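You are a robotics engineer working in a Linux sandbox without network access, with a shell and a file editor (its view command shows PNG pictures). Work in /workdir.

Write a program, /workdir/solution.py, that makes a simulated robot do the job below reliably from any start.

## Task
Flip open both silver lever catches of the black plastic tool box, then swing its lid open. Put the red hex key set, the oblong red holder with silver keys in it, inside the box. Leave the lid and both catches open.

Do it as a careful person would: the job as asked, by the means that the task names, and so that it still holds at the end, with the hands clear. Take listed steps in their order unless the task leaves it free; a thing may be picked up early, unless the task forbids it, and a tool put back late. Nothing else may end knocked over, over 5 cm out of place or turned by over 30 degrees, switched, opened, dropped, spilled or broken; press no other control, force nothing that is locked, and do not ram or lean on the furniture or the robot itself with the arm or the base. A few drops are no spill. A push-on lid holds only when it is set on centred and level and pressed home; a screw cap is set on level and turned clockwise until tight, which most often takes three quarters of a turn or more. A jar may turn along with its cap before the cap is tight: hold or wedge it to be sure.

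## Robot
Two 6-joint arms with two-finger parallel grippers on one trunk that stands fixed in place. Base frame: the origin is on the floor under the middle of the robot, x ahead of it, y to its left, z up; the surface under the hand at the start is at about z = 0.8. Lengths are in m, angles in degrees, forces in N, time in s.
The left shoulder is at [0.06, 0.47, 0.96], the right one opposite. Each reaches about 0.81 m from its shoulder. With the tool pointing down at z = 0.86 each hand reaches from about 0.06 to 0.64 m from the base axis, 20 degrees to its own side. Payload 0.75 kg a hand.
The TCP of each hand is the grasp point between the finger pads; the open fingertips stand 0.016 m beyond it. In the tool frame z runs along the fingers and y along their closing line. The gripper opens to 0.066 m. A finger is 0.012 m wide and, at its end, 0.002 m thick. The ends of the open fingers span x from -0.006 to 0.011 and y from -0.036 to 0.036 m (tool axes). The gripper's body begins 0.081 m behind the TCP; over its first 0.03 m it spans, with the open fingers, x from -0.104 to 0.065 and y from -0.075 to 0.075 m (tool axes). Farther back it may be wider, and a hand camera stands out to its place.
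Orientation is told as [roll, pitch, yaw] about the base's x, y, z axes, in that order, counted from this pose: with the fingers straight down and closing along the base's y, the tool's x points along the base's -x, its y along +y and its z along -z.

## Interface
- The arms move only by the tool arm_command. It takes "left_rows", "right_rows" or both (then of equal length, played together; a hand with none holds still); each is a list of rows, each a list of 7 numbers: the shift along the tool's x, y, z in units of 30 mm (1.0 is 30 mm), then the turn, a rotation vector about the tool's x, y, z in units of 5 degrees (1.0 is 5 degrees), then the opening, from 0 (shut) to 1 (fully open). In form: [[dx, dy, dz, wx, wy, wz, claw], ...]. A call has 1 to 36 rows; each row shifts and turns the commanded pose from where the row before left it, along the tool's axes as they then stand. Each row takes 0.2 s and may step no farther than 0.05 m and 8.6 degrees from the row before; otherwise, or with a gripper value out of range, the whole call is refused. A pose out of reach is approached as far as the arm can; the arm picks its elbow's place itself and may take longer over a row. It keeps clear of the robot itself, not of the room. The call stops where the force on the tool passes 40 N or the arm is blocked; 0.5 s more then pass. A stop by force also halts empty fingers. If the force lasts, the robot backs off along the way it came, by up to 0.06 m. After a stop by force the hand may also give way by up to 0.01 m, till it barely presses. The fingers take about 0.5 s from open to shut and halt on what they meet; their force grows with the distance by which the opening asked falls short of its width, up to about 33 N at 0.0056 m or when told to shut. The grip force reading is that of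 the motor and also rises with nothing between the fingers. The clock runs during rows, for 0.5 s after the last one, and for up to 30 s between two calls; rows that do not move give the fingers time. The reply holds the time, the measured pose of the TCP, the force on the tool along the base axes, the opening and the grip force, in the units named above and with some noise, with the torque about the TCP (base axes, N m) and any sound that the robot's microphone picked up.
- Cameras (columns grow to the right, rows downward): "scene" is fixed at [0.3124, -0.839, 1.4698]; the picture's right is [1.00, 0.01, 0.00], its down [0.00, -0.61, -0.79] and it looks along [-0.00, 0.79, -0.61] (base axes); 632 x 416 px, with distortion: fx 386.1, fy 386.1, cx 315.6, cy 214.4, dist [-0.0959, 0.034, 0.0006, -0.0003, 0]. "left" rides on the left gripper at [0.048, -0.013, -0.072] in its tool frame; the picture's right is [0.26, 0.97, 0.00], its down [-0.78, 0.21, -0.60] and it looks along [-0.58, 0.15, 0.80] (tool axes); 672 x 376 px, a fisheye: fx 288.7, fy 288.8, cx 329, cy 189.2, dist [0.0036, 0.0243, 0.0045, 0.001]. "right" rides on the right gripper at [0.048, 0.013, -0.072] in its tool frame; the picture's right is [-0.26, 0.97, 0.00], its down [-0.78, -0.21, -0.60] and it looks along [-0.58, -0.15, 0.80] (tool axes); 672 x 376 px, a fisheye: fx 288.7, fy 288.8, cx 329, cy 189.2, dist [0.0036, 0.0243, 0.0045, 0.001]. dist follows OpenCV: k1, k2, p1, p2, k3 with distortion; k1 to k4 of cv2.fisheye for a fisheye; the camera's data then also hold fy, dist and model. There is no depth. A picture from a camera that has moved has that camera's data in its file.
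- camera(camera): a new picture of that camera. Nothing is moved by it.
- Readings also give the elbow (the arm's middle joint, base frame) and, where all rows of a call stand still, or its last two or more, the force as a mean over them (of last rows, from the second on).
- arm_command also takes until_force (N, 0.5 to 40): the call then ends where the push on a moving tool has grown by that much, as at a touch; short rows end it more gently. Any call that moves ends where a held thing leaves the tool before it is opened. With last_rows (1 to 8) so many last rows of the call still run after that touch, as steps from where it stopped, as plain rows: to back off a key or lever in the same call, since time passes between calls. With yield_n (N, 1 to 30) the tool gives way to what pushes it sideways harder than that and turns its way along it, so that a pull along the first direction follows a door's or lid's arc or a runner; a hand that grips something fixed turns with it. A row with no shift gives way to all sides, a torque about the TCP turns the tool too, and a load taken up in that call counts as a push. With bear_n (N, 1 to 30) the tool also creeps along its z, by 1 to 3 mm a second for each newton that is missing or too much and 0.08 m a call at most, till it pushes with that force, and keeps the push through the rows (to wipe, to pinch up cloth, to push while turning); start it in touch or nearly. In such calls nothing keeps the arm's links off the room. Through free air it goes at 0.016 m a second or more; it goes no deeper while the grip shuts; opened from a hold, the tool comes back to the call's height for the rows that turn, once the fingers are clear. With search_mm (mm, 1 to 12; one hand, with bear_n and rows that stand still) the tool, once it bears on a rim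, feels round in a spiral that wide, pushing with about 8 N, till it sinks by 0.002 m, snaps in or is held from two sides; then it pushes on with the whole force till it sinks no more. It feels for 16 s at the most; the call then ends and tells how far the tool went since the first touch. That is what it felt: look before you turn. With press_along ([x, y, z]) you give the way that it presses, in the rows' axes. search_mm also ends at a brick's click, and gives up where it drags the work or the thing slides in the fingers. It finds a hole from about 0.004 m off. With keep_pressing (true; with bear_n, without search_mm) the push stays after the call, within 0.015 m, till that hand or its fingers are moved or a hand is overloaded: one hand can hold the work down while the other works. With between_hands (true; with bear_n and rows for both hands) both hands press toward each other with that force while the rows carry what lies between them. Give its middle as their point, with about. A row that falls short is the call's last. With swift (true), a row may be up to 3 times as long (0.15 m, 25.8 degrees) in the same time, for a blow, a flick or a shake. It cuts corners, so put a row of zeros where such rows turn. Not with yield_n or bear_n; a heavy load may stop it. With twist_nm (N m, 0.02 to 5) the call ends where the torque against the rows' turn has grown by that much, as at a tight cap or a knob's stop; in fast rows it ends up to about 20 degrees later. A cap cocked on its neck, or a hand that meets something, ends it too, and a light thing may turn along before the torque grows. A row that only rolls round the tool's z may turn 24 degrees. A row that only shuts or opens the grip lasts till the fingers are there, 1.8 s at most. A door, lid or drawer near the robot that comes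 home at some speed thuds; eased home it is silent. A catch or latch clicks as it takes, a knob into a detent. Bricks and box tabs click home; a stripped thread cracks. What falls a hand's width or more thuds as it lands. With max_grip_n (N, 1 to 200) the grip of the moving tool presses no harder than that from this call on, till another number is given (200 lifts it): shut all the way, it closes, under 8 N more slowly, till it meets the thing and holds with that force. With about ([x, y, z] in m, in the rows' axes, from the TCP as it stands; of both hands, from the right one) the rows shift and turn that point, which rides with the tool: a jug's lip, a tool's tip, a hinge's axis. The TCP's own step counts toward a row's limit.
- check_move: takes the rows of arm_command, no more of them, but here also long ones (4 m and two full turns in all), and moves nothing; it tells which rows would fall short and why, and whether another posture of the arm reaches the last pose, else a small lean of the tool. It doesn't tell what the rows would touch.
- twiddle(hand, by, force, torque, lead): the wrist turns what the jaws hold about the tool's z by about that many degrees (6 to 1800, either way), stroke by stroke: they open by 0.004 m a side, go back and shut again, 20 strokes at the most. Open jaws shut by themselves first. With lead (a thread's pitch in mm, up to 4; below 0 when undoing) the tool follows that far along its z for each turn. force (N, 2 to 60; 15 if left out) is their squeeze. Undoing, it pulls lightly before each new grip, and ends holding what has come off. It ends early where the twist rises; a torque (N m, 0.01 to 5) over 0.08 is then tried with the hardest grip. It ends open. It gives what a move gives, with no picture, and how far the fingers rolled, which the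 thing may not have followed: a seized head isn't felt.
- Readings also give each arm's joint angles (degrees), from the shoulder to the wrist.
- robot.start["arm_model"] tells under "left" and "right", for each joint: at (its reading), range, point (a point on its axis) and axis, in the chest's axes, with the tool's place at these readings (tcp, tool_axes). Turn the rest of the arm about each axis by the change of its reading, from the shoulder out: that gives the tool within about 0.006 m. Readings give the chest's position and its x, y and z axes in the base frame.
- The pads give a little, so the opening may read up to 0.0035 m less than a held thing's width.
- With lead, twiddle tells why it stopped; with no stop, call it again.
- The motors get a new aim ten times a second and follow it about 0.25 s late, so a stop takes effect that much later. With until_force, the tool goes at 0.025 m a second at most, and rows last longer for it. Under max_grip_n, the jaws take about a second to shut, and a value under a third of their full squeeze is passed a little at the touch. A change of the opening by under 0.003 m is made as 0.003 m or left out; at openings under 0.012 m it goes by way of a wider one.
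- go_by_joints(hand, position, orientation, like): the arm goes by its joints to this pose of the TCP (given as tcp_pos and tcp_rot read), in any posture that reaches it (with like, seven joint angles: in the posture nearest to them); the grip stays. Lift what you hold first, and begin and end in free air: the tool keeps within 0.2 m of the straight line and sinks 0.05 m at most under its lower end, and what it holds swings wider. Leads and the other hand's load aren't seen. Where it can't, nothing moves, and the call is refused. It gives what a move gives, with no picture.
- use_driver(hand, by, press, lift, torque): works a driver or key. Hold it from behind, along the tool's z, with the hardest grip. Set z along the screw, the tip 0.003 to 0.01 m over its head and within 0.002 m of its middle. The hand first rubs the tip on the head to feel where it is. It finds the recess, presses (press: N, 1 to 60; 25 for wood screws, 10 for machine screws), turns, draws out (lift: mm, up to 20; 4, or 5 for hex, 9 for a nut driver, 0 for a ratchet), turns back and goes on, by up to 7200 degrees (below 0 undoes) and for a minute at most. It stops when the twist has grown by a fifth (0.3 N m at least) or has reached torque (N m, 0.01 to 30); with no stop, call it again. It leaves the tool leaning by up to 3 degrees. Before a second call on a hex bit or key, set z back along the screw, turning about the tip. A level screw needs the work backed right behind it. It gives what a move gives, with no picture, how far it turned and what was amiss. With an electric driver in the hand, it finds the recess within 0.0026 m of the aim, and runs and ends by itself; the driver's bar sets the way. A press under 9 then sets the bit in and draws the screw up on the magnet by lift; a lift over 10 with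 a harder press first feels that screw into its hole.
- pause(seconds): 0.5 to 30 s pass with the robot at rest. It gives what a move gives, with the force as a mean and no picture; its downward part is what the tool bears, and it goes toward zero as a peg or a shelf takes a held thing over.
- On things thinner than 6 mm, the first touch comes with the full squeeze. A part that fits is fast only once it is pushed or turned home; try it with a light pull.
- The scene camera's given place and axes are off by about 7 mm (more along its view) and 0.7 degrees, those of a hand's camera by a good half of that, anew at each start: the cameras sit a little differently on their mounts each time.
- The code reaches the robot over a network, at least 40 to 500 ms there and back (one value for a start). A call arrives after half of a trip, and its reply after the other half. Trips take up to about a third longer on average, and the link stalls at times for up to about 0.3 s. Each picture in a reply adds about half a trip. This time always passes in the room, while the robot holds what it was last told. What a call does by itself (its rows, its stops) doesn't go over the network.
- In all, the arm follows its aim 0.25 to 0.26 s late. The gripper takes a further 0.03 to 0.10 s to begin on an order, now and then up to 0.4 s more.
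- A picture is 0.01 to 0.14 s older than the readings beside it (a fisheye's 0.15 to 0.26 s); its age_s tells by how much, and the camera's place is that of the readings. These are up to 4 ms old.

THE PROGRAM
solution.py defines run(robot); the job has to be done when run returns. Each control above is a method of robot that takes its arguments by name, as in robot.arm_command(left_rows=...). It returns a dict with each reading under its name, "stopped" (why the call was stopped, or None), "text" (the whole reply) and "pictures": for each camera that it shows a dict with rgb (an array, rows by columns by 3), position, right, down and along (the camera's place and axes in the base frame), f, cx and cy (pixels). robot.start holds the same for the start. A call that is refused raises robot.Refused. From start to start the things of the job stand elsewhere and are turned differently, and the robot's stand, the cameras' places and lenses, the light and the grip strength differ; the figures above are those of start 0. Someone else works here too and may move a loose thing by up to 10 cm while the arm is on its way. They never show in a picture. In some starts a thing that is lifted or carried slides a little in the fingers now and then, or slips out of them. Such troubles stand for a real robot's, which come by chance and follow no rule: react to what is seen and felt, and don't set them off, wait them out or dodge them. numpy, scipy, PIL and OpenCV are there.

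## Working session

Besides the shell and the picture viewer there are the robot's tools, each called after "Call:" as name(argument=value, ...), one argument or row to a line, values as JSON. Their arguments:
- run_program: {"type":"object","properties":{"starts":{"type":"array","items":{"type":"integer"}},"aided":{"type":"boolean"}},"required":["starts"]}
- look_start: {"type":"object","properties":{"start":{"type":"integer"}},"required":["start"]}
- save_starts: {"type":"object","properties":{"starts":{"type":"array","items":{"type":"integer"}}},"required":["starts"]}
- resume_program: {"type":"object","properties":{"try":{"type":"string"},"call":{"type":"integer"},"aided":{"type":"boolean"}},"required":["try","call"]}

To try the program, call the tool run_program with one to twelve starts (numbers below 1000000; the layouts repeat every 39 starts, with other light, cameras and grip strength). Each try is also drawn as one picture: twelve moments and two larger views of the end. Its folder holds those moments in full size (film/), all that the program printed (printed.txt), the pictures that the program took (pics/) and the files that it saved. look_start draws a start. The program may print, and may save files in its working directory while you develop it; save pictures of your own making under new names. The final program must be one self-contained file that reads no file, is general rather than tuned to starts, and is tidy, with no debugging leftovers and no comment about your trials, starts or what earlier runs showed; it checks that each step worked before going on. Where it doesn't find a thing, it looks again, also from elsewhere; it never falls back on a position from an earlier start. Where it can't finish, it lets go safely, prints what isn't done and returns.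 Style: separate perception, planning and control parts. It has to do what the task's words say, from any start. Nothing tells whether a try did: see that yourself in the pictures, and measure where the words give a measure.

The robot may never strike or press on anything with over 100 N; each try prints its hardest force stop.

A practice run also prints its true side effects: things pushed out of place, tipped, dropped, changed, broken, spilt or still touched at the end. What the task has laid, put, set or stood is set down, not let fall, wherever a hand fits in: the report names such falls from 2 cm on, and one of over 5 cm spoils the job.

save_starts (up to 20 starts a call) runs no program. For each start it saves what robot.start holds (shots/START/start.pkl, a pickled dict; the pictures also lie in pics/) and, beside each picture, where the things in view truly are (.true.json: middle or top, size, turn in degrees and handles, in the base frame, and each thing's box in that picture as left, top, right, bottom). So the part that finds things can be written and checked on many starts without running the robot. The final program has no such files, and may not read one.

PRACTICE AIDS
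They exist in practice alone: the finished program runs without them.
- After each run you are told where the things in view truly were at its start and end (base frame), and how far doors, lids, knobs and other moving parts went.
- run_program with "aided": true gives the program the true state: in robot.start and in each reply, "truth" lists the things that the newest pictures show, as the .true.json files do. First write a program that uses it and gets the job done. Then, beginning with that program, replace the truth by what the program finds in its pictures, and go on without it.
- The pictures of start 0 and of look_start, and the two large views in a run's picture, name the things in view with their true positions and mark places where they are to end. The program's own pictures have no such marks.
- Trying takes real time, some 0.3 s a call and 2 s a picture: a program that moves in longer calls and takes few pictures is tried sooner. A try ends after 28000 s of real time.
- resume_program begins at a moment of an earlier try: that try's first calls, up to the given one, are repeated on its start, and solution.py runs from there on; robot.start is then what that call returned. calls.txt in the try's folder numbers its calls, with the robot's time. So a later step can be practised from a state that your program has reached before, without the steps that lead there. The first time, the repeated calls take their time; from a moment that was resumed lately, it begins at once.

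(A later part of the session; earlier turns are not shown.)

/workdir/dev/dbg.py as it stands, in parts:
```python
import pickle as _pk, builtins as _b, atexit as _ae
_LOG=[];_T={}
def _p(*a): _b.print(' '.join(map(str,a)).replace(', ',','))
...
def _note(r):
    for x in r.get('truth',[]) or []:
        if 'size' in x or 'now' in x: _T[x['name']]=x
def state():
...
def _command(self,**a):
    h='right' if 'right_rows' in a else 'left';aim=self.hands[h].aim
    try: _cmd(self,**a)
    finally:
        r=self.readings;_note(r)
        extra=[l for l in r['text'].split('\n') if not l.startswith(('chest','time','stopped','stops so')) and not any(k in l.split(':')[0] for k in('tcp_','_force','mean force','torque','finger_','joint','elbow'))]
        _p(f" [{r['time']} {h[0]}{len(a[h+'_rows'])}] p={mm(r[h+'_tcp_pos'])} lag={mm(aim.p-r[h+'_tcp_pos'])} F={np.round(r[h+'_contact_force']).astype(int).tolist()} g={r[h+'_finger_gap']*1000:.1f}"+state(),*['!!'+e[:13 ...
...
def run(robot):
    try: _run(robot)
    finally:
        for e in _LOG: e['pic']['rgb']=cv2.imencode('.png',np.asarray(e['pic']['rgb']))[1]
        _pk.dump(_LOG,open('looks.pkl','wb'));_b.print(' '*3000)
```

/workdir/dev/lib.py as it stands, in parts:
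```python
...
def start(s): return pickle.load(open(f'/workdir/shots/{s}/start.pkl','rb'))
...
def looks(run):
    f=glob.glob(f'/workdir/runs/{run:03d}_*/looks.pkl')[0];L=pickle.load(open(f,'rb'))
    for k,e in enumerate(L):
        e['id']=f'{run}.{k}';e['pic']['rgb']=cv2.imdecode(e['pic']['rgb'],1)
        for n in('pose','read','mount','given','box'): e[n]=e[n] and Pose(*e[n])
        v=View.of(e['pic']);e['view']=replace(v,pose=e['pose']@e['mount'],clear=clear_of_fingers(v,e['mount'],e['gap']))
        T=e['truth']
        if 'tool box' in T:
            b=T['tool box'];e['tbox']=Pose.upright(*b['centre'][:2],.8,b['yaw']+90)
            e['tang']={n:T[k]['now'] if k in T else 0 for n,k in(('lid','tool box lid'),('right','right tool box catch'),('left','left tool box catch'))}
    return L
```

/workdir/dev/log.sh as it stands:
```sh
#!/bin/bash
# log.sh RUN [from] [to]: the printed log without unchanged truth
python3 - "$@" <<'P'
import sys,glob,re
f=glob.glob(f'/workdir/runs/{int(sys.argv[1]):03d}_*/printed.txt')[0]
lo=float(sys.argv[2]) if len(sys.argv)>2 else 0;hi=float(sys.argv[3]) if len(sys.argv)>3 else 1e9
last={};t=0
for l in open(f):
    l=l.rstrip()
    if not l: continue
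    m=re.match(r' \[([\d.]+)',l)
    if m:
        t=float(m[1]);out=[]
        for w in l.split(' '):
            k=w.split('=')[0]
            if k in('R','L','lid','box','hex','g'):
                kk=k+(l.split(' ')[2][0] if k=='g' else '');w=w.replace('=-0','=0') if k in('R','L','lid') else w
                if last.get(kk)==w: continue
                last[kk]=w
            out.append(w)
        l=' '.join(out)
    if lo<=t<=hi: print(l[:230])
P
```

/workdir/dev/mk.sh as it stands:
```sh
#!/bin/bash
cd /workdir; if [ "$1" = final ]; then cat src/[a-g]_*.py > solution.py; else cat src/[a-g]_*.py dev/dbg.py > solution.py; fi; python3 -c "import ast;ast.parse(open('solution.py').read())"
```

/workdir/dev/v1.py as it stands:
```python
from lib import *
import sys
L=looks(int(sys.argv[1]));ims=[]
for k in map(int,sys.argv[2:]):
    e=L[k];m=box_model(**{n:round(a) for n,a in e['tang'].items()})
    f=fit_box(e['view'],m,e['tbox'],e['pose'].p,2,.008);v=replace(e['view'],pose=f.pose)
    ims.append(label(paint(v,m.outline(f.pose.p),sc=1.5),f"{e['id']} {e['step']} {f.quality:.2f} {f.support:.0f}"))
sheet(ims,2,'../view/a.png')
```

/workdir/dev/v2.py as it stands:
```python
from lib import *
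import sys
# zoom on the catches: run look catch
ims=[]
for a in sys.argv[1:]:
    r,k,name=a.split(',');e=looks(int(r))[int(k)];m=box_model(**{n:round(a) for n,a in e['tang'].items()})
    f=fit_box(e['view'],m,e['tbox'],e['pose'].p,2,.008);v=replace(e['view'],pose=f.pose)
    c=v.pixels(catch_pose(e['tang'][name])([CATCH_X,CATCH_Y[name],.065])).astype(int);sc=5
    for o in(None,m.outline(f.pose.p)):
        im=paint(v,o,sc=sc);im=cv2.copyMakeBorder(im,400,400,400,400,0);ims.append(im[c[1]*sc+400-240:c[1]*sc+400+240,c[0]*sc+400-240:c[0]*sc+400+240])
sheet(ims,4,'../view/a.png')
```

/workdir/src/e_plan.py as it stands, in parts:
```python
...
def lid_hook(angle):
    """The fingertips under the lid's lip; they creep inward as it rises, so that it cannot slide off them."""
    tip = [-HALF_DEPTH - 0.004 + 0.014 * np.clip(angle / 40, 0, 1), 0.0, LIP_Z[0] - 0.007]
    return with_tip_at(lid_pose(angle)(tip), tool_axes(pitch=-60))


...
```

Call:
run_program(
  starts=[0],
  aided=true,
)

```text
start 0: the program crashed; ended at 183 s after 125 calls; force stops 0; side effects: none; picture: runs/014_start0/film.png
truly, at the start (base frame, m): left tool box catch middle [0.378, 0.045, 0.865], turned to 0.0 degrees (shut 0.0, open 80.0); right tool box catch middle [0.378, -0.145, 0.865], turned to 0.0 degrees (shut 0.0, open 80.0); tool box lid middle [0.448, -0.05, 0.9], turned to -0.0 degrees (shut 0.0, open 105.0); hex key set middle [0.427, -0.404, 0.814], turned 84.0 degrees; tool box middle [0.45, -0.05, 0.837], turned -90.0 degrees; shop rag middle [0.625, 0.452, 0.801], its own corners [[0.521, 0.494, 0.801], [0.522, 0.494, 0.803], [0.721, 0.503, 0.802], [0.72, 0.506, 0.801]], 52% lying open
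truly, at the end (base frame, m): left tool box catch middle [0.38, 0.055, 0.841], turned to 76.6 degrees (shut 0.0, open 80.0); right tool box catch middle [0.381, -0.135, 0.84], turned to 80.0 degrees (shut 0.0, open 80.0); tool box lid middle [0.583, -0.039, 0.926], turned to 105.0 degrees (shut 0.0, open 105.0); hex key set middle [0.427, -0.404, 0.814], turned 84.0 degrees; spoke nipple middle [0.583, -0.261, 0.803], turned 31.0 degrees; spoke nipple middle [0.582, -0.22, 0.803], turned -136.0 degrees; spoke nipple middle [0.61, -0.211, 0.803], turned -116.0 degrees; spoke nipple middle [0.64, -0.263, 0.803], turned -95.0 degrees; spoke key middle [0.633, -0.532, 0.804], turned 30.0 degrees; tool box middle [0.472, -0.039, 0.837], turned -90.0 degrees; spoke nipple middle [0.684, -0.262, 0.803], turned 61.0 degrees; shop rag middle [0.625, 0.452, 0.801], its own corners [[0.521, 0.494, 0.801], [0.522, 0.494, 0.803], [0.721, 0.503, 0.802], [0.72, 0.506, 0.801]], 52% lying open
truly, parts that move: left tool box catch turns from 0 (shut) to 80 (open) degrees: 0 at the start, 0 to 76.6 on the way, 76.6 at the end; right tool box catch turns from 0 (shut) to 80 (open) degrees: 0 at the start, 0 to 80 on the way, 80 at the end; tool box lid turns from 0 (shut) to 105 (open) degrees: -0 at the start, -0 to 105 on the way, 105 at the end
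                                                                                                                                                                                                                                                                                                                                                                                                                                                                                                                                                                                                                                                                                                                                                                                                                                                                                                                                                                 
Traceback (most recent call last):
  File "solution.py", line 1214, in run
    try: _run(robot)
         ~~~~^^^^^^^
  File "solution.py", line 1148, in run
    step()
    ~~~~^^
  File "solution.py", line 1047, in stow_keys
    grasp, taken_at = self.pick_keys(hand)
                      ~~~~~~~~~~~~~~^^^^^^
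  File "solution.py", line 1057, in pick_keys
    keys = self.lookout.search_keys(hand)
  File "solution.py", line 928, in search_keys
    hand.follow([pose], 1, rest=2)
    ~~~~~~~~~~~^^^^^^^^^^^^^^^^^^^
  File "solution.py", line 805, in follow
    self.rig.command(**{f"{self.name}_rows": rows[first:first + 36]})
    ~~~~~~~~~~~~~~~~^^^^^^^^^^^^^^^^^^^^^^^^^^^^^^^^^^^^^^^^^^^^^^^^^
  File "solution.py", line 1178, in _command
    _p(f" [{r['time']} {h[0]}{len(a[h+'_rows'])}] p={mm(r[h+'_tcp_pos'])} lag={mm(aim.p-r[h+'_tcp_pos'])} F={np.round(r[h+'_contact_force']).astype(int).tolist()} g={r[h+'_finger_gap']*1000:.1f}"+state(),*['!!'+e[:130] for e in extra])
                                                                                                                                                                                                    ~~~~~^^
  File "solution.py", line 1169, in state
    if k in T: s+=f" {n}={mm(T[k]['centre'])},{T[k]['yaw']:.0f}"
                             ~~~~^^^^^^^^^^
KeyError: 'centre'
```

```bash
cd /workdir && sed -i "s/if 'size' in x or 'now' in x: /if ('size' in x and 'centre' in x) or 'now' in x: /" dev/dbg.py && dev/log.sh 14 9
```

```text
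 [9.0 r3] p=[303,-329,1068] lag=[-3,-1,2] F=[12,5,8]
 [12.8 r9] p=[291,-140,1002] lag=[1,5,-2] F=[-6,-12,-4]
look 2 _survey r 0.73 204 box [459,-57] -0.2 errz 4 [2.7,2.3,-2.2] tip [-164,-84,191] [3,-16,-3]
survey {'lid': 0,'right': 0,'left': 0} true  R=0 L=0 lid=-0 box=[450,-50,837],-90 hex=[427,-404,814],84
step: open the right catch
 [16.9 r7] p=[303,-327,1062] lag=[-3,-3,4] F=[6,5,-2]
 [19.9 l12] p=[300,47,999] lag=[0,-4,1] F=[-5,16,-5]
look 3 _survey l 0.67 191 box [454,-46] -0.2 errz 4 [-0.0,-0.6,-0.2] tip [-149,93,188] [1,-19,0]
survey {'lid': 0,'right': 0,'left': 0} true  R=0 L=0 lid=-0 box=[450,-50,837],-90 hex=[427,-404,814],84
 [22.8 r1] p=[303,-329,1063] lag=[-3,-1,3] F=[5,5,-1]
 [27.1 l18] p=[432,27,999] lag=[0,-2,-2] F=[3,-1,6]
look 4 hold_box l 0.52 52 box [454,-52] -0.3 errz 2 [-1.5,-1.3,-0.2] tip [-17,69,190] [-28,37,72]
 [28.9 l4] p=[449,-17,952] lag=[-1,-4,3] F=[-12,14,-2]
 [30.1 l3] p=[455,-33,942] lag=[-2,-3,3] F=[-13,15,-2]
 [31.8 l3] p=[453,-34,941] lag=[0,-2,4] F=[-13,15,0] g=13.4 box=[453,-50,837],-90
 [32.6 l1] p=[453,-34,941] lag=[0,0,0] F=[-9,9,0]
 [33.9 l3] p=[456,-36,939] lag=[-3,2,-20] F=[6,-6,14] g=13.2 box=[455,-52,837],-90
 [34.9 l2] p=[457,-37,938] lag=[-4,3,-27] F=[4,-2,20] box=[456,-53,837],-90
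 [36.0 l2] p=[458,-38,937] lag=[-5,4,-34] F=[3,-3,21]
 [37.0 l2] p=[459,-38,935] lag=[-6,4,-40] F=[1,0,24]
 [37.9 l1] p=[459,-39,934] lag=[-3,5,-40] F=[-15,16,20] box=[457,-54,837],-90
 [40.7 r11] p=[339,-150,928] lag=[1,3,-2] F=[-7,-13,-1]
look 5 pinch_catch r 0.72 146 box [465,-58] 0.4 errz 2 [3.0,1.8,-2.2] tip [-122,-91,114] [0,-18,-1]
 [43.2 r7] p=[376,-152,900] lag=[4,2,-2] F=[-11,-11,0]
look 6 pinch_catch r 0.64 100 box [464,-57] 0.6 errz 1 [3.1,1.4,-2.2] tip [-85,-94,86] [0,-18,0]
 [44.9 r3] p=[389,-153,889] lag=[3,2,-2] F=[-10,-11,1]
 [46.4 r3] p=[389,-152,888] lag=[3,1,-2] F=[-9,-10,3] g=35.6
 [47.8 r4] p=[379,-153,885] lag=[-7,0,0] F=[16,15,1] g=35.4 R=16
 [49.1 r3] p=[365,-151,879] lag=[-5,-2,-3] F=[11,12,-1] g=35.8 R=37 box=[456,-55,837],-90
 [50.3 r3] p=[357,-147,874] lag=[-6,-4,-9] F=[9,6,5] g=35.6 R=50 box=[455,-56,837],-90
 [51.4 r2] p=[354,-147,870] lag=[-6,0,-10] F=[2,-9,8] g=35.8 R=57
 [52.2 r1] p=[353,-146,866] lag=[-6,0,-10] F=[2,-6,10] R=63
 [53.1 r1] p=[352,-146,862] lag=[-5,0,-11] F=[1,-5,9] g=35.6 R=68
 [53.9 r1] p=[352,-146,857] lag=[-4,-1,-10] F=[-2,-2,11] R=74
 [54.8 r1] p=[352,-146,853] lag=[-4,0,-11] F=[-5,-10,14] R=80
 [55.6 r1] p=[352,-146,853] lag=[-3,-1,-15] F=[-10,-14,20] box=[456,-55,837],-90
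 [56.7 r2] p=[352,-146,853] lag=[0,0,0] F=[-2,-8,0]
 [58.1 r3] p=[352,-146,853] lag=[0,0,0] F=[-1,-1,-1] g=55.6
 [61.2 r12] p=[299,-329,1063] lag=[1,-1,6] F=[-2,-1,-9] g=65.6
 [62.6 l4] p=[459,-40,932] lag=[0,0,0] F=[-9,9,2] g=12.8
 [64.5 l3] p=[459,-40,932] lag=[0,-1,0] F=[-9,10,-2] g=25.8 box=[456,-56,837],-90
 [66.1 l5] p=[445,-9,965] lag=[-1,2,22] F=[12,-14,-2] box=[456,-55,837],-90
 [67.4 l3] p=[433,15,977] lag=[-1,2,21] F=[8,-10,-4]
 [70.8 l14] p=[302,326,1066] lag=[-2,4,2] F=[10,-6,5] g=65.8
 [73.3 r9] p=[304,-163,1000] lag=[1,3,-1] F=[-7,-13,-2]
look 7 _survey r 0.67 176 box [466,-62] 0.1 errz 3 [2.9,2.0,-2.2] tip [-157,-101,188] [-1,-17,1]
survey {'lid': 0,'right': 80,'left': 0} true  R=80 L=0 lid=-0 box=[456,-55,837],-90 hex=[427,-404,814],84
step: open the left catch
 [75.7 l1] p=[301,328,1066] lag=[-1,2,2] F=[7,-6,1]
 [80.0 r18] p=[444,-133,1006] lag=[0,0,-7] F=[4,0,7]
look 8 hold_box r 0.55 54 box [455,-57] 0.6 errz 10 [1.5,0.2,-2.2] tip [-7,-65,204] [29,35,-73]
 [81.8 r4] p=[447,-93,943] lag=[2,3,-1] F=[-13,-10,1]
 [83.0 r3] p=[456,-78,934] lag=[1,3,-1] F=[-13,-12,0]
 [84.7 r3] p=[455,-76,933] lag=[2,1,-1] F=[-8,-6,2] g=12.8 box=[460,-55,837],-90
 [85.5 r1] p=[455,-76,933] lag=[0,0,0] F=[2,0,4]
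 [86.8 r3] p=[458,-73,932] lag=[-3,-3,-21] F=[3,-1,16] g=13.0 box=[463,-52,837],-90
 [87.8 r2] p=[459,-72,932] lag=[-4,-5,-28] F=[2,-1,18] g=12.8 box=[464,-51,837],-90
 [88.8 r2] p=[460,-70,931] lag=[-5,-6,-36] F=[1,-2,22] g=13.0 box=[465,-51,837],-90
 [89.9 r2] p=[461,-70,927] lag=[-6,-7,-40] F=[1,-2,25] g=12.6
 [90.7 r1] p=[462,-70,926] lag=[-4,-6,-38] F=[-11,-8,18]
 [94.2 l14] p=[343,39,927] lag=[-2,-3,1] F=[-9,17,-3]
look 9 pinch_catch l 0.55 112 box [468,-47] -0.3 errz 1 [-0.4,-0.3,-0.2] tip [-121,86,113] [2,-17,0]
 [96.5 l6] p=[380,46,902] lag=[0,-1,-1] F=[-3,4,3] box=[464,-51,837],-91
look 10 pinch_catch l 0.55 90 box [466,-47] -1.0 errz 2 [-0.2,0.0,-0.2] tip [-83,93,88] [1,-18,1]
 [98.2 l3] p=[392,49,890] lag=[-1,-1,-3] F=[-1,0,5]
 [99.6 l3] p=[392,49,890] lag=[-1,0,-3] F=[-1,0,7] g=35.6
 [100.8 l3] p=[389,51,889] lag=[-14,-2,-4] F=[18,-20,7] box=[462,-49,837],-91
 [101.9 l2] p=[386,53,889] lag=[-17,-1,-5] F=[20,-22,6] box=[460,-47,837],-90
 [103.0 l2] p=[381,56,889] lag=[-18,-3,-5] F=[21,-22,7] g=35.4 box=[456,-44,837],-90
 [103.8 r1] p=[455,-63,919] lag=[7,-13,-32] F=[-20,-10,17] g=9.6 box=[455,-43,837],-90
 [104.9 l2] p=[374,60,888] lag=[-21,-3,-7] F=[22,-23,8] g=35.6 box=[451,-39,837],-89
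 [105.7 r1] p=[452,-58,919] lag=[14,-18,-32] F=[-26,-9,17] g=9.4
 [106.8 l2] p=[351,61,878] lag=[-8,-1,-1] F=[11,-16,3] g=35.8 L=30 box=[450,-36,837],-88
 [107.6 r1] p=[452,-54,919] lag=[18,-22,-32] F=[-26,-6,17] L=32 box=[451,-35,837],-88
 [109.2 l4] p=[344,62,865] lag=[-7,0,-8] F=[6,-3,7] L=51 box=[452,-35,837],-88
 [110.2 l2] p=[344,62,858] lag=[-3,0,-9] F=[-2,0,10] L=62 box=[455,-36,837],-89
 [111.0 r1] p=[458,-55,919] lag=[16,-22,-31] F=[-26,-7,17] L=64 box=[458,-35,837],-89
 [112.1 l2] p=[348,63,848] lag=[-2,-1,-7] F=[-3,7,8] g=35.6 L=74 box=[459,-36,837],-89
 [113.0 l1] p=[349,63,848] lag=[-2,0,0] F=[2,-5,2] g=35.4 box=[461,-36,837],-89
 [114.8 l3] p=[349,63,848] lag=[-2,0,0] F=[0,1,0] g=56.4 box=[466,-40,837],-90
 [118.2 l14] p=[299,329,1063] lag=[1,1,6] F=[1,0,-8] g=66.0
 [119.9 r4] p=[466,-60,919] lag=[0,0,0] F=[3,0,2] g=9.2 box=[467,-40,837],-90
 [121.3 r3] p=[467,-60,922] lag=[-1,0,-3] F=[1,0,3] g=26.2 box=[464,-40,837],-90
 [123.0 r5] p=[454,-91,965] lag=[0,-3,11] F=[13,11,-4] g=26.4
 [124.2 r3] p=[445,-116,983] lag=[-1,-2,10] F=[9,7,-4]
 [127.7 r14] p=[302,-328,1059] lag=[-2,-2,1] F=[13,6,4] g=66.0
 [130.1 r9] p=[303,-148,992] lag=[1,4,-1] F=[-6,-13,-4]
look 11 _survey r 0.56 135 box [474,-48] -0.6 errz 2 [2.2,1.6,-2.2] tip [-166,-102,178] [0,-17,-1]
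survey {'lid': 0,'right': 80,'left': 70} true  R=80 L=74 lid=-0 box=[464,-40,837],-90 hex=[427,-404,814],84
step: open the lid
 [135.8 r9] p=[344,-48,917] lag=[0,2,-1] F=[-2,-15,2]
look 12 open_lid r 0.55 89 box [474,-38] -0.8 errz -7 [2.2,3.0,-2.2] tip [-116,-12,102] [0,-58,0]
 [138.0 r6] p=[368,-36,877] lag=[1,1,-3] F=[-6,-15,4]
look 13 open_lid r 0.55 95 box [473,-37] -0.8 errz -6 [2.2,3.8,-2.2] tip [-92,0,63] [-1,-59,0]
 [139.8 r3] p=[368,-36,876] lag=[0,1,-2] F=[-4,-8,4] g=33.0
 [141.3 r4] p=[391,-37,875] lag=[2,1,-3] F=[-8,-16,4] g=33.2
 [142.3 r2] p=[391,-37,874] lag=[2,1,6] F=[-6,-11,0] g=33.0
 [143.4 r2] p=[391,-37,874] lag=[2,2,14] F=[-2,-4,-7]
 [144.4 r2] p=[390,-38,876] lag=[3,3,20] F=[1,1,-11]
 [145.5 r2] p=[390,-38,883] lag=[3,3,21] F=[-1,-2,-10] lid=3
 [146.5 r2] p=[390,-38,892] lag=[3,3,20] F=[0,-3,-10] lid=7
 [147.6 r2] p=[395,-35,899] lag=[4,1,21] F=[-4,-3,-9] g=33.2 lid=10 box=[467,-39,837],-90
 [148.8 r3] p=[400,-36,913] lag=[5,0,19] F=[-3,-2,-10] g=33.0 lid=16 box=[469,-39,837],-90
 [149.9 r2] p=[407,-37,924] lag=[5,1,19] F=[-5,-3,-8] g=33.2 lid=21 box=[471,-40,837],-90
 [150.9 r2] p=[413,-37,933] lag=[5,1,21] F=[-4,-2,-9] lid=25 box=[473,-39,837],-90
 [152.0 r2] p=[421,-37,947] lag=[4,1,19] F=[-4,-3,-9] g=33.0 lid=32
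 [153.0 r2] p=[429,-36,954] lag=[4,0,18] F=[-5,-2,-7] lid=36
 [154.1 r2] p=[437,-37,961] lag=[4,0,20] F=[-3,-1,-8] lid=42
 [155.3 r2] p=[446,-37,970] lag=[4,1,22] F=[-2,-1,-9] lid=47
 [156.4 r2] p=[457,-37,981] lag=[3,1,20] F=[-2,-1,-8] lid=55
 [157.4 r2] p=[466,-37,990] lag=[2,1,16] F=[-5,-4,-6] lid=61
 [158.5 r2] p=[477,-38,1000] lag=[2,1,6] F=[-7,-11,-4] lid=66
 [159.5 r2] p=[488,-37,1004] lag=[2,1,-2] F=[-11,-18,0] lid=73
 [160.6 r2] p=[500,-38,999] lag=[2,1,-2] F=[-12,-19,-1] L=77 lid=105 box=[472,-39,837],-90
 [161.6 r2] p=[512,-38,1001] lag=[2,1,-3] F=[-12,-18,-1]
 [162.7 r2] p=[524,-38,999] lag=[3,1,-2] F=[-13,-18,0]
 [163.8 r2] p=[536,-39,999] lag=[3,2,-1] F=[-16,-19,-1]
 [165.0 r3] p=[459,-35,1004] lag=[-2,-2,16] F=[11,20,-1]
 [166.3 r3] p=[426,-32,1010] lag=[-2,-3,14] F=[11,18,-2]
 [169.1 r11] p=[303,-326,1075] lag=[-3,-4,1] F=[11,7,5] g=66.0
 [171.6 r9] p=[308,-140,1006] lag=[4,5,0] F=[-6,-13,-3]
look 14 _survey r 0.64 191 box [482,-46] 0.2 errz 5 [2.9,2.4,-2.2] tip [-169,-93,196] [1,-19,-1]
survey {'lid': 105.0,'right': 80,'left': 70} true  R=80 L=77 lid=105 box=[472,-39,837],-90 hex=[427,-404,814],84
 [178.7 r16] p=[461,-215,1008] lag=[2,-1,-3] F=[-18,-14,-9]
look 15 keys_in_box r 0.52 148 box [480,-42] -0.5 errz 8 [2.4,0.9,-2.2] tip [-17,-176,201] [-2,10,90]
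keys 16 None
step: put the hex key set in the box
Traceback (most recent call last):
  File "solution.py", line 1214, in run
    try: _run(robot)
         ~~~~^^^^^^^
  File "solution.py", line 1148, in run
    step()
    ~~~~^^
  File "solution.py", line 1047, in stow_keys
    grasp, taken_at = self.pick_keys(hand)
                      ~~~~~~~~~~~~~~^^^^^^
  File "solution.py", line 1057, in pick_keys
    keys = self.lookout.search_keys(hand)
  File "solution.py", line 928, in search_keys
    hand.follow([pose], 1, rest=2)
    ~~~~~~~~~~~^^^^^^^^^^^^^^^^^^^
  File "solution.py", line 805, in follow
    self.rig.command(**{f"{self.name}_rows": rows[first:first + 36]})
    ~~~~~~~~~~~~~~~~^^^^^^^^^^^^^^^^^^^^^^^^^^^^^^^^^^^^^^^^^^^^^^^^^
  File "solution.py", line 1178, in _command
    _p(f" [{r['time']} {h[0]}{len(a[h+'_rows'])}] p={mm(r[h+'_tcp_pos'])} lag={mm(aim.p-r[h+'_tcp_pos'])} F={np.round(r[h+'_contact_force']).astype(int).tolist()} g={r[h+'_finger_gap']*1000:.1f}"+state(),*['!!'+e[:130] for e in ex
                                                                                                                                                                                                    ~~~~~^^
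  File "solution.py", line 1169, in state
    if k in T: s+=f" {n}={mm(T[k]['centre'])},{T[k]['yaw']:.0f}"
                             ~~~~^^^^^^^^^^
KeyError: 'centre'
```

```bash
cd /workdir && python3 - <<'E'
def sub(f,a,b):
    s=open(f).read();assert a in s,(f,a);open(f,'w').write(s.replace(a,b))
sub('src/e_plan.py',"0.014 * np.clip(angle / 40, 0, 1)","0.007 * np.clip(angle / 40, 0, 1)")
sub('dev/dbg.py',"        r=self.readings;_note(r)\n","        r=self.readings;_note(r);_CMD.append(dict(hand=h,aim=(aim.p,aim.R),r={k:v for k,v in r.items() if k not in('pictures','truth','text','arm_model')},truth=dict(_T),by=[f.name for f in _tb.extract_stack()[-7:-1]]))\n")
sub('dev/dbg.py',"_LOG=[];","import traceback as _tb\n_CMD=[];_LOG=[];")
sub('dev/dbg.py',"_pk.dump(_LOG,open('looks.pkl','wb'));","_pk.dump(_LOG,open('looks.pkl','wb'));_pk.dump((_CMD,robot.start['arm_model']),open('cmds.pkl','wb'));")
E
dev/mk.sh
```

```text
(no output)
```

Call:
run_program(
  starts=[1,2,3,4],
  aided=true,
)

```text
start 1: the program ran to its end; ended at 198 s after 129 calls; force stops 0; side effects: none; picture: runs/015_start1/film.png
truly, at the start (base frame, m): left tool box catch middle [0.378, 0.045, 0.865], turned to 0.0 degrees (shut 0.0, open 80.0); right tool box catch middle [0.378, -0.145, 0.865], turned to 0.0 degrees (shut 0.0, open 80.0); tool box lid middle [0.448, -0.05, 0.9], turned to -0.0 degrees (shut 0.0, open 105.0); hex key set middle [0.446, -0.425, 0.814], turned 24.0 degrees; tool box middle [0.45, -0.05, 0.837], turned -90.0 degrees; spoke middle [0.576, 0.035, 0.802], turned 177.0 degrees; spoke middle [0.589, 0.018, 0.802], turned 4.0 degrees
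truly, at the end (base frame, m): left tool box catch middle [0.401, 0.049, 0.865], turned to 0.0 degrees (shut 0.0, open 80.0); right tool box catch middle [0.372, -0.14, 0.84], turned to 80.0 degrees (shut 0.0, open 80.0); tool box lid middle [0.467, -0.049, 0.9], turned to -0.0 degrees (shut 0.0, open 105.0); hex key set middle [0.446, -0.425, 0.814], turned 24.0 degrees; tool box middle [0.468, -0.049, 0.837], turned -93.0 degrees; shop rag middle [0.625, 0.452, 0.801], its own corners [[0.521, 0.494, 0.801], [0.522, 0.494, 0.803], [0.721, 0.503, 0.802], [0.72, 0.506, 0.801]], 52% lying open
truly, parts that move: left tool box catch turns from 0 (shut) to 80 (open) degrees: 0 at the start, 0 to 0 on the way, 0 at the end; right tool box catch turns from 0 (shut) to 80 (open) degrees: 0 at the start, 0 to 80 on the way, 80 at the end; tool box lid turns from 0 (shut) to 105 (open) degrees: -0 at the start, -0 to -0 on the way, -0 at the end

start 2: the program ran to its end; ended at 173 s after 110 calls; force stops 0; side effects: none; picture: runs/015_start2/film.png
truly, at the start (base frame, m): left tool box catch middle [0.328, 0.045, 0.865], turned to 0.0 degrees (shut 0.0, open 80.0); right tool box catch middle [0.328, -0.145, 0.865], turned to 0.0 degrees (shut 0.0, open 80.0); tool box lid middle [0.398, -0.05, 0.9], turned to -0.0 degrees (shut 0.0, open 105.0); hex key set middle [0.387, -0.392, 0.814], turned -79.0 degrees; tool box middle [0.4, -0.05, 0.837], turned -90.0 degrees; spoke middle [0.498, 0.044, 0.802], turned 176.0 degrees; spoke middle [0.512, 0.034, 0.802], turned 4.0 degrees; spoke nipple middle [0.535, -0.359, 0.803], turned -64.0 degrees; spoke middle [0.526, 0.035, 0.802], turned 177.0 degrees; spoke nipple middle [0.518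, -0.414, 0.803], turned 151.0 degrees; spoke middle [0.539, 0.018, 0.802], turned 4.0 degrees; spoke middle [0.554, 0.047, 0.802], turned 5.0 degrees; spoke middle [0.567, 0.029, 0.802], turned 4.0 degrees; spoke middle [0.581, 0.036, 0.802], turned 177.0 degrees; spoke nipple middle [0.584, -0.397, 0.803], turned -28.0 degrees; spoke middle [0.595, 0.028, 0.802], turned 177.0 degrees
truly, at the end (base frame, m): left tool box catch middle [0.375, 0.051, 0.865], turned to 0.0 degrees (shut 0.0, open 80.0); right tool box catch middle [0.36, -0.139, 0.84], turned to 80.0 degrees (shut 0.0, open 80.0); tool box lid middle [0.447, -0.042, 0.9], turned to -0.0 degrees (shut 0.0, open 105.0); hex key set middle [0.387, -0.392, 0.814], turned -79.0 degrees; spoke nipple middle [0.518, -0.414, 0.803], turned 151.0 degrees; spoke nipple middle [0.535, -0.359, 0.803], turned -64.0 degrees; spoke nipple middle [0.584, -0.397, 0.803], turned -28.0 degrees; tool box middle [0.449, -0.042, 0.837], turned -89.0 degrees; shop rag middle [0.575, 0.452, 0.801], its own corners [[0.471, 0.494, 0.801], [0.472, 0.494, 0.803], [0.671, 0.503, 0.802], [0.67, 0.506, 0.801]], 52% lying open; spoke key middle [0.583, -0.532, 0.804], turned 30.0 degrees
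truly, parts that move: left tool box catch turns from 0 (shut) to 80 (open) degrees: 0 at the start, 0 to 0.3 on the way, 0 at the end; right tool box catch turns from 0 (shut) to 80 (open) degrees: 0 at the start, 0 to 80 on the way, 80 at the end; tool box lid turns from 0 (shut) to 105 (open) degrees: -0 at the start, -0 to -0 on the way, -0 at the end; kitchen scale tare button slides from 0 (shut) to 2 (open) mm: -0 at the start, -0 to -0 on the way, -0 at the end

start 3: the program crashed; ended at 158 s after 108 calls; force stops 0; side effects: tool case lid is still touched; picture: runs/015_start3/film.png
truly, at the start (base frame, m): left tool box catch middle [0.378, 0.045, 0.865], turned to 0.0 degrees (shut 0.0, open 80.0); right tool box catch middle [0.378, -0.145, 0.865], turned to 0.0 degrees (shut 0.0, open 80.0); tool box lid middle [0.448, -0.05, 0.9], turned to -0.0 degrees (shut 0.0, open 105.0); hex key set middle [0.316, -0.371, 0.814], turned -67.0 degrees; tool box middle [0.45, -0.05, 0.837], turned -90.0 degrees
truly, at the end (base frame, m): left tool box catch middle [0.389, 0.016, 0.865], turned to 0.0 degrees (shut 0.0, open 80.0); right tool box catch middle [0.374, -0.174, 0.865], turned to 0.0 degrees (shut 0.0, open 80.0); tool box lid middle [0.452, -0.085, 0.9], turned to -0.0 degrees (shut 0.0, open 105.0); hex key set middle [0.316, -0.371, 0.814], turned -67.0 degrees; tool box middle [0.453, -0.085, 0.837], turned -95.0 degrees; spoke middle [0.548, 0.044, 0.802], turned 176.0 degrees; spoke middle [0.562, 0.034, 0.802], turned 4.0 degrees; spoke middle [0.589, 0.018, 0.802], turned 4.0 degrees; spoke middle [0.576, 0.035, 0.802], turned 177.0 degrees; spoke middle [0.604, 0.047, 0.802], turned 5.0 degrees;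 spoke middle [0.617, 0.029, 0.802], turned 4.0 degrees; spoke nipple middle [0.582, -0.22, 0.803], turned -136.0 degrees; spoke middle [0.631, 0.036, 0.802], turned 177.0 degrees; spoke nipple middle [0.61, -0.211, 0.803], turned -116.0 degrees; spoke middle [0.645, 0.028, 0.802], turned 177.0 degrees; spoke middle [0.66, 0.022, 0.802], turned 178.0 degrees
truly, parts that move: left tool box catch turns from 0 (shut) to 80 (open) degrees: 0 at the start, 0 to 0 on the way, 0 at the end; right tool box catch turns from 0 (shut) to 80 (open) degrees: 0 at the start, 0 to 0.2 on the way, 0 at the end; tool box lid turns from 0 (shut) to 105 (open) degrees: -0 at the start, -0 to -0 on the way, -0 at the end; kitchen scale tare button slides from 0 (shut) to 2 (open) mm: -0 at the start, -0 to -0 on the way, -0 at the end
                                                                                                                                                                                                                                                                                                                                                                                                                                                                                                                                                                                                                                                                                                                                                                                                                                                                                                                                                                                                                                                                                                                                                                                                                                                                                                                                                                                                                                                               
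Traceback (most recent call last):
  File "solution.py", line 1215, in run
    try: _run(robot)
         ~~~~^^^^^^^
  File "solution.py", line 1151, in run
    job.withdraw()
    ~~~~~~~~~~~~^^
  File "solution.py", line 1114, in withdraw
    hand.relax()
    ~~~~~~~~~~^^
  File "solution.py", line 824, in relax
    self.follow([self.pose], step=0.012)
    ~~~~~~~~~~~^^^^^^^^^^^^^^^^^^^^^^^^^
  File "solution.py", line 805, in follow
    self.rig.command(**{f"{self.name}_rows": rows[first:first + 36]})
    ~~~~~~~~~~~~~~~~^^^^^^^^^^^^^^^^^^^^^^^^^^^^^^^^^^^^^^^^^^^^^^^^^
  File "solution.py", line 1175, in _command
    try: _cmd(self,**a)
         ~~~~^^^^^^^^^^
  File "solution.py", line 734, in command
    raise Setback(reply["stopped"])
<run_path>.Setback: stopped in row 1 (right hand): the held thing left the tool; the commanded pose is now the measured one

start 4: the program ran to its end; ended at 271 s after 158 calls; force stops 0; side effects: none; picture: runs/015_start4/film.png
truly, at the start (base frame, m): left tool box catch middle [0.328, 0.045, 0.865], turned to 0.0 degrees (shut 0.0, open 80.0); right tool box catch middle [0.328, -0.145, 0.865], turned to 0.0 degrees (shut 0.0, open 80.0); tool box lid middle [0.398, -0.05, 0.9], turned to -0.0 degrees (shut 0.0, open 105.0); hex key set middle [0.379, -0.465, 0.814], turned 4.0 degrees; shop rag middle [0.575, 0.452, 0.801], its own corners [[0.471, 0.494, 0.801], [0.472, 0.494, 0.803], [0.671, 0.503, 0.802], [0.67, 0.505, 0.801]], 52% lying open; spoke nipple middle [0.56, -0.211, 0.803], turned -116.0 degrees; spoke nipple middle [0.617, -0.22, 0.803], turned 144.0 degrees; spoke key middle [0.583, -0.532, 0.804], turned 30.0 degrees; tool box middle [0.4, -0.05, 0.837], turned -90.0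 degrees; bottle cap middle [0.76, 0.38, 0.888], turned -90.0 degrees; kitchen scale tare button middle [0.395, -0.724, 0.879], slid to -0.0 (shut 0.0, open 0.002); rim tape middle [0.73, 0.51, 0.816], turned -90.0 degrees
truly, at the end (base frame, m): left tool box catch middle [0.313, 0.039, 0.865], turned to 0.0 degrees (shut 0.0, open 80.0); right tool box catch middle [0.312, -0.152, 0.84], turned to 80.0 degrees (shut 0.0, open 80.0); tool box lid middle [0.392, -0.049, 0.9], turned to -0.0 degrees (shut 0.0, open 105.0); hex key set middle [0.379, -0.465, 0.814], turned 4.0 degrees; tool box middle [0.394, -0.048, 0.837], turned -84.0 degrees; shop rag middle [0.575, 0.452, 0.801], its own corners [[0.471, 0.494, 0.801], [0.472, 0.494, 0.803], [0.671, 0.503, 0.802], [0.67, 0.505, 0.801]], 52% lying open; spoke key middle [0.583, -0.532, 0.804], turned 30.0 degrees; kitchen scale tare button middle [0.395, -0.724, 0.879], slid to -0.0 (shut 0.0, open 0.002)
truly, parts that move: left tool box catch turns from 0 (shut) to 80 (open) degrees: 0 at the start, 0 to 0.2 on the way, 0 at the end; right tool box catch turns from 0 (shut) to 80 (open) degrees: 0 at the start, 0 to 80 on the way, 80 at the end; tool box lid turns from 0 (shut) to 105 (open) degrees: -0 at the start, -0 to -0 on the way, -0 at the end; kitchen scale tare button slides from 0 (shut) to 2 (open) mm: -0 at the start, -0 to -0 on the way, -0 at the end
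```

```bash
cd /workdir && sed -i "s|f=glob.glob(f'/workdir/runs/{int(sys.argv\[1\]):03d}_\*/printed.txt')\[0\]|r,s=(sys.argv[1]+'.*').split('.')[:2];f=glob.glob(f'/workdir/runs/{int(r):03d}_start{s}/printed.txt')[0]|" dev/log.sh && python3 - <<'E'
s=open('/workdir/dev/lib.py').read()
s=s.replace("    f=glob.glob(f'/workdir/runs/{run:03d}_*/looks.pkl')[0];","    r,s=(str(run)+'.*').split('.')[:2];f=glob.glob(f'/workdir/runs/{int(r):03d}_start{s}/looks.pkl')[0];")
open('/workdir/dev/lib.py','w').write(s)
E
sed -i 's/looks(int(sys.argv\[1\]))/looks(sys.argv[1])/' dev/v1.py; sed -i 's/looks(int(r))/looks(r)/' dev/v2.py; dev/log.sh 15.1 0 135
```

```text
 [3.4 l14] p=[360,360,1020] lag=[0,0,0] F=[-14,4,-6] g=66.0 R=0 L=0 lid=0 box=[450,-50,837],-90 hex=[446,-425,814],24
mount [-3,2,2] 0.91
 [4.9 l3] p=[301,329,1067] lag=[-1,1,3] F=[11,-5,6]
 [7.5 r10] p=[357,-360,1020] lag=[3,0,0] F=[-12,-3,-4] g=66.0
mount [1,4,3] 0.78
 [9.0 r3] p=[302,-331,1066] lag=[-2,1,4] F=[12,6,6]
 [12.3 r7] p=[290,-200,1004] lag=[0,1,-4] F=[-2,-4,2]
look 2 _survey r 0.68 195 box [447,-39] 5.5 errz 4 [3.5,2.4,0.1] tip [-167,-145,192] [4,-16,-7]
survey {'lid': 0,'right': 0,'left': 0} true  R=0 L=0 lid=-0 box=[450,-50,837],-90 hex=[446,-425,814],24
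step: open the right catch
 [15.8 r5] p=[301,-328,1058] lag=[-1,-2,8] F=[2,1,-8]
 [18.8 l12] p=[280,49,1005] lag=[-2,-4,-5] F=[-5,18,-6]
look 3 _survey l 0.73 202 box [468,-26] 5.5 errz 3 [-0.8,1.5,2.2] tip [-176,93,192] [-1,-17,2]
survey {'lid': 0,'right': 0,'left': 0} true  R=0 L=0 lid=-0 box=[450,-50,837],-90 hex=[446,-425,814],24
 [21.5 r1] p=[301,-329,1060] lag=[-1,-1,6] F=[4,2,-5]
 [25.7 l18] p=[440,42,1004] lag=[-1,0,-6] F=[0,1,4]
setback: the box is not seen where it was
 [29.4 l14] p=[303,326,1066] lag=[-3,4,1] F=[11,-8,4]
 [31.8 r9] p=[317,-144,996] lag=[2,3,0] F=[-6,-11,-2]
look 5 _survey r 0.68 208 box [452,-41] 5.4 errz 2 [3.6,2.3,0.1] tip [-139,-90,183] [0,-18,0]
survey {'lid': 0,'right': 0,'left': 0} true  R=0 L=0 lid=-0 box=[450,-50,837],-90 hex=[446,-425,814],24
step: open the right catch
 [35.4 r7] p=[303,-328,1062] lag=[-3,-2,6] F=[1,1,-8]
 [39.6 l18] p=[421,31,1000] lag=[2,-4,-1] F=[-11,12,-1]
look 6 hold_box l 0.47 57 box [450,-48] 3.0 errz 14 [-1.1,0.3,2.2] tip [-19,70,202] [-28,37,75]
 [41.3 l4] p=[442,-16,946] lag=[2,-3,-3] F=[-13,13,1]
 [42.5 l3] p=[448,-28,931] lag=[2,-2,-4] F=[-12,14,2]
 [44.1 l3] p=[449,-29,930] lag=[2,-2,-3] F=[-10,12,0] g=13.0
 [44.9 l1] p=[448,-29,930] lag=[0,0,0] F=[8,-7,5]
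 [46.1 l3] p=[450,-32,929] lag=[-1,3,-22] F=[2,0,14] g=13.2 box=[452,-52,837],-90
 [47.1 l2] p=[451,-34,929] lag=[-2,5,-29] F=[2,0,17] g=13.3 box=[453,-54,837],-90
 [48.1 l2] p=[451,-35,928] lag=[-3,6,-37] F=[1,2,19] g=13.4 box=[454,-55,837],-89
 [49.1 l2] p=[452,-37,928] lag=[-4,8,-44] F=[0,1,22] box=[455,-56,837],-89
 [50.1 l2] p=[454,-39,927] lag=[-5,10,-51] F=[-6,7,23] g=13.6 box=[456,-57,837],-89
 [50.9 l1] p=[456,-38,921] lag=[-5,9,-45] F=[-9,8,18] g=11.9 box=[455,-57,837],-89
 [53.7 r11] p=[342,-148,930] lag=[0,0,-3] F=[-8,-12,-2]
look 7 pinch_catch r 0.62 150 box [455,-48] 7.0 errz 1 [3.9,2.3,0.1] tip [-119,-86,116] [1,-18,-4]
 [56.1 r7] p=[377,-154,900] lag=[3,1,-2] F=[-9,-9,1]
look 8 pinch_catch r 0.58 102 box [454,-51] 7.2 errz 1 [4.2,1.6,0.1] tip [-85,-93,86] [0,-19,-1]
 [57.7 r3] p=[391,-155,889] lag=[1,2,-2] F=[-10,-9,1]
 [58.6 r2] p=[391,-155,889] lag=[0,2,-2] F=[-4,-7,1]
 [60.0 r3] p=[391,-155,889] lag=[0,2,-2] F=[-3,-6,3] g=35.8
 [61.4 r3] p=[378,-155,885] lag=[-4,-2,1] F=[13,13,-1] g=35.2 R=19
 [62.7 r4] p=[363,-154,878] lag=[-3,-3,-4] F=[8,8,0] g=35.3 R=42 box=[452,-60,837],-88
 [63.5 l1] p=[454,-41,919] lag=[2,13,-43] F=[-16,12,18] g=10.2
 [64.7 r3] p=[354,-151,873] lag=[-6,-4,-9] F=[10,6,5] g=35.2 R=53 box=[450,-62,837],-88
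 [65.5 l1] p=[452,-43,919] lag=[7,15,-43] F=[-19,13,19] g=10.1
 [66.5 r2] p=[353,-151,871] lag=[-8,-1,-11] F=[11,3,7] g=35.0 R=56
 [67.3 l1] p=[453,-45,919] lag=[11,17,-43] F=[-23,14,20] R=58 box=[451,-64,837],-89
 [68.1 r1] p=[353,-152,870] lag=[-8,0,-11] F=[9,2,9] g=35.3
 [68.9 l1] p=[454,-46,919] lag=[14,19,-43] F=[-24,14,19] R=60
 [69.7 r1] p=[353,-152,868] lag=[-8,-1,-12] F=[7,1,10] g=35.5 box=[452,-64,837],-89
 [70.5 l1] p=[455,-47,919] lag=[16,20,-43] F=[-25,17,19] R=63 box=[453,-66,837],-89
 [71.3 r1] p=[352,-152,864] lag=[-9,-1,-13] F=[8,2,11] g=35.6 R=67
 [72.1 r1] p=[352,-152,860] lag=[-6,-1,-14] F=[4,2,12] R=73
 [72.9 r1] p=[352,-152,854] lag=[-5,-1,-14] F=[1,-7,13] g=35.4 R=80
 [73.7 r1] p=[352,-151,854] lag=[-4,-1,-19] F=[-7,-16,24] g=35.2 box=[454,-65,837],-90
 [74.7 r2] p=[353,-151,854] lag=[0,0,0] F=[2,3,0] box=[455,-65,837],-89
 [76.1 r3] p=[353,-151,854] lag=[-1,0,0] F=[1,2,1] g=56.2
 [79.1 r12] p=[300,-329,1065] lag=[0,-1,4] F=[-4,-2,-8] g=66.0 box=[456,-65,837],-89
 [80.7 l5] p=[461,-46,919] lag=[-2,-1,0] F=[11,-8,6] box=[459,-64,837],-89
 [82.9 l3] p=[463,-45,922] lag=[-4,-1,-4] F=[1,-1,1] g=25.9 box=[457,-64,837],-89
 [84.5 l5] p=[447,-12,959] lag=[-1,0,16] F=[14,-15,-3] g=26.2
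 [85.8 l3] p=[435,13,972] lag=[0,2,15] F=[13,-15,-3]
 [89.2 l14] p=[302,326,1053] lag=[-2,4,3] F=[11,-8,5] g=66.0
 [91.4 r8] p=[305,-173,1001] lag=[2,3,-2] F=[-6,-11,-2]
look 9 _survey r 0.65 185 box [458,-53] 6.5 errz 2 [3.6,2.1,0.1] tip [-160,-101,188] [-1,-17,1]
survey {'lid': 0,'right': 80,'left': 0} true  R=80 L=0 lid=-0 box=[457,-64,837],-89 hex=[446,-425,814],24
step: open the left catch
 [93.8 l1] p=[301,327,1053] lag=[-1,3,3] F=[9,-6,3]
 [98.0 r18] p=[443,-129,1005] lag=[1,3,-6] F=[1,0,6]
look 10 hold_box r 0.54 61 box [449,-60] 6.5 errz 13 [4.1,2.7,0.1] tip [-9,-57,207] [27,37,-73]
 [99.7 r4] p=[447,-92,944] lag=[1,2,-5] F=[-3,-5,5]
 [100.9 r3] p=[449,-82,928] lag=[3,3,-3] F=[-10,-10,2]
 [102.5 r3] p=[451,-81,929] lag=[1,3,-4] F=[-8,-7,0] g=12.5 box=[455,-64,837],-89
 [103.3 r1] p=[451,-81,929] lag=[0,0,0] F=[6,5,4] g=12.4
 [104.5 r3] p=[453,-78,929] lag=[-2,-3,-22] F=[0,-1,17] g=12.7 box=[458,-62,837],-90
 [105.5 r2] p=[454,-76,928] lag=[-4,-5,-29] F=[-1,-4,20] g=12.8 box=[459,-61,837],-90
 [106.5 r2] p=[455,-75,928] lag=[-4,-6,-36] F=[1,-2,24] g=13.0 box=[460,-60,837],-90
 [107.3 r1] p=[455,-75,928] lag=[-2,-6,-36] F=[-14,-11,22]
 [110.7 l14] p=[326,21,918] lag=[1,0,-2] F=[-9,19,-2]
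setback: the box is not seen where it was
 [112.6 r4] p=[456,-74,927] lag=[0,0,0] F=[0,0,3] g=12.8
 [114.0 r3] p=[456,-74,927] lag=[0,0,0] F=[-2,-2,0] g=26.8
 [115.4 r4] p=[445,-102,968] lag=[1,-1,18] F=[0,1,-10]
 [118.5 r13] p=[303,-326,1052] lag=[-3,-4,4] F=[12,6,3] g=65.8
 [120.2 l5] p=[315,20,968] lag=[-1,0,18] F=[0,0,-8]
 [122.9 l11] p=[302,325,1054] lag=[-2,5,2] F=[11,-8,4]
 [125.2 r8] p=[299,-182,988] lag=[3,4,-2] F=[-6,-11,-1]
look 12 _survey r 0.63 170 box [460,-48] 5.6 errz 2 [3.6,2.3,0.1] tip [-169,-117,175] [0,-18,1]
survey {'lid': 0,'right': 80,'left': 0} true  R=80 L=0 lid=-0 box=[460,-60,837],-90 hex=[446,-425,814],24
step: open the left catch
 [127.5 l1] p=[301,327,1054] lag=[-1,3,2] F=[9,-6,2]
 [131.7 r18] p=[443,-122,1005] lag=[2,1,-6] F=[2,-1,6]
look 13 hold_box r 0.5 56 box [454,-58] 5.3 errz 12 [2.9,2.7,0.0] tip [-12,-52,205] [27,36,-73]
 [133.3 r4] p=[453,-92,945] lag=[1,2,-4] F=[-2,-3,4]
 [134.5 r3] p=[455,-78,931] lag=[2,2,-2] F=[-12,-11,1]
```

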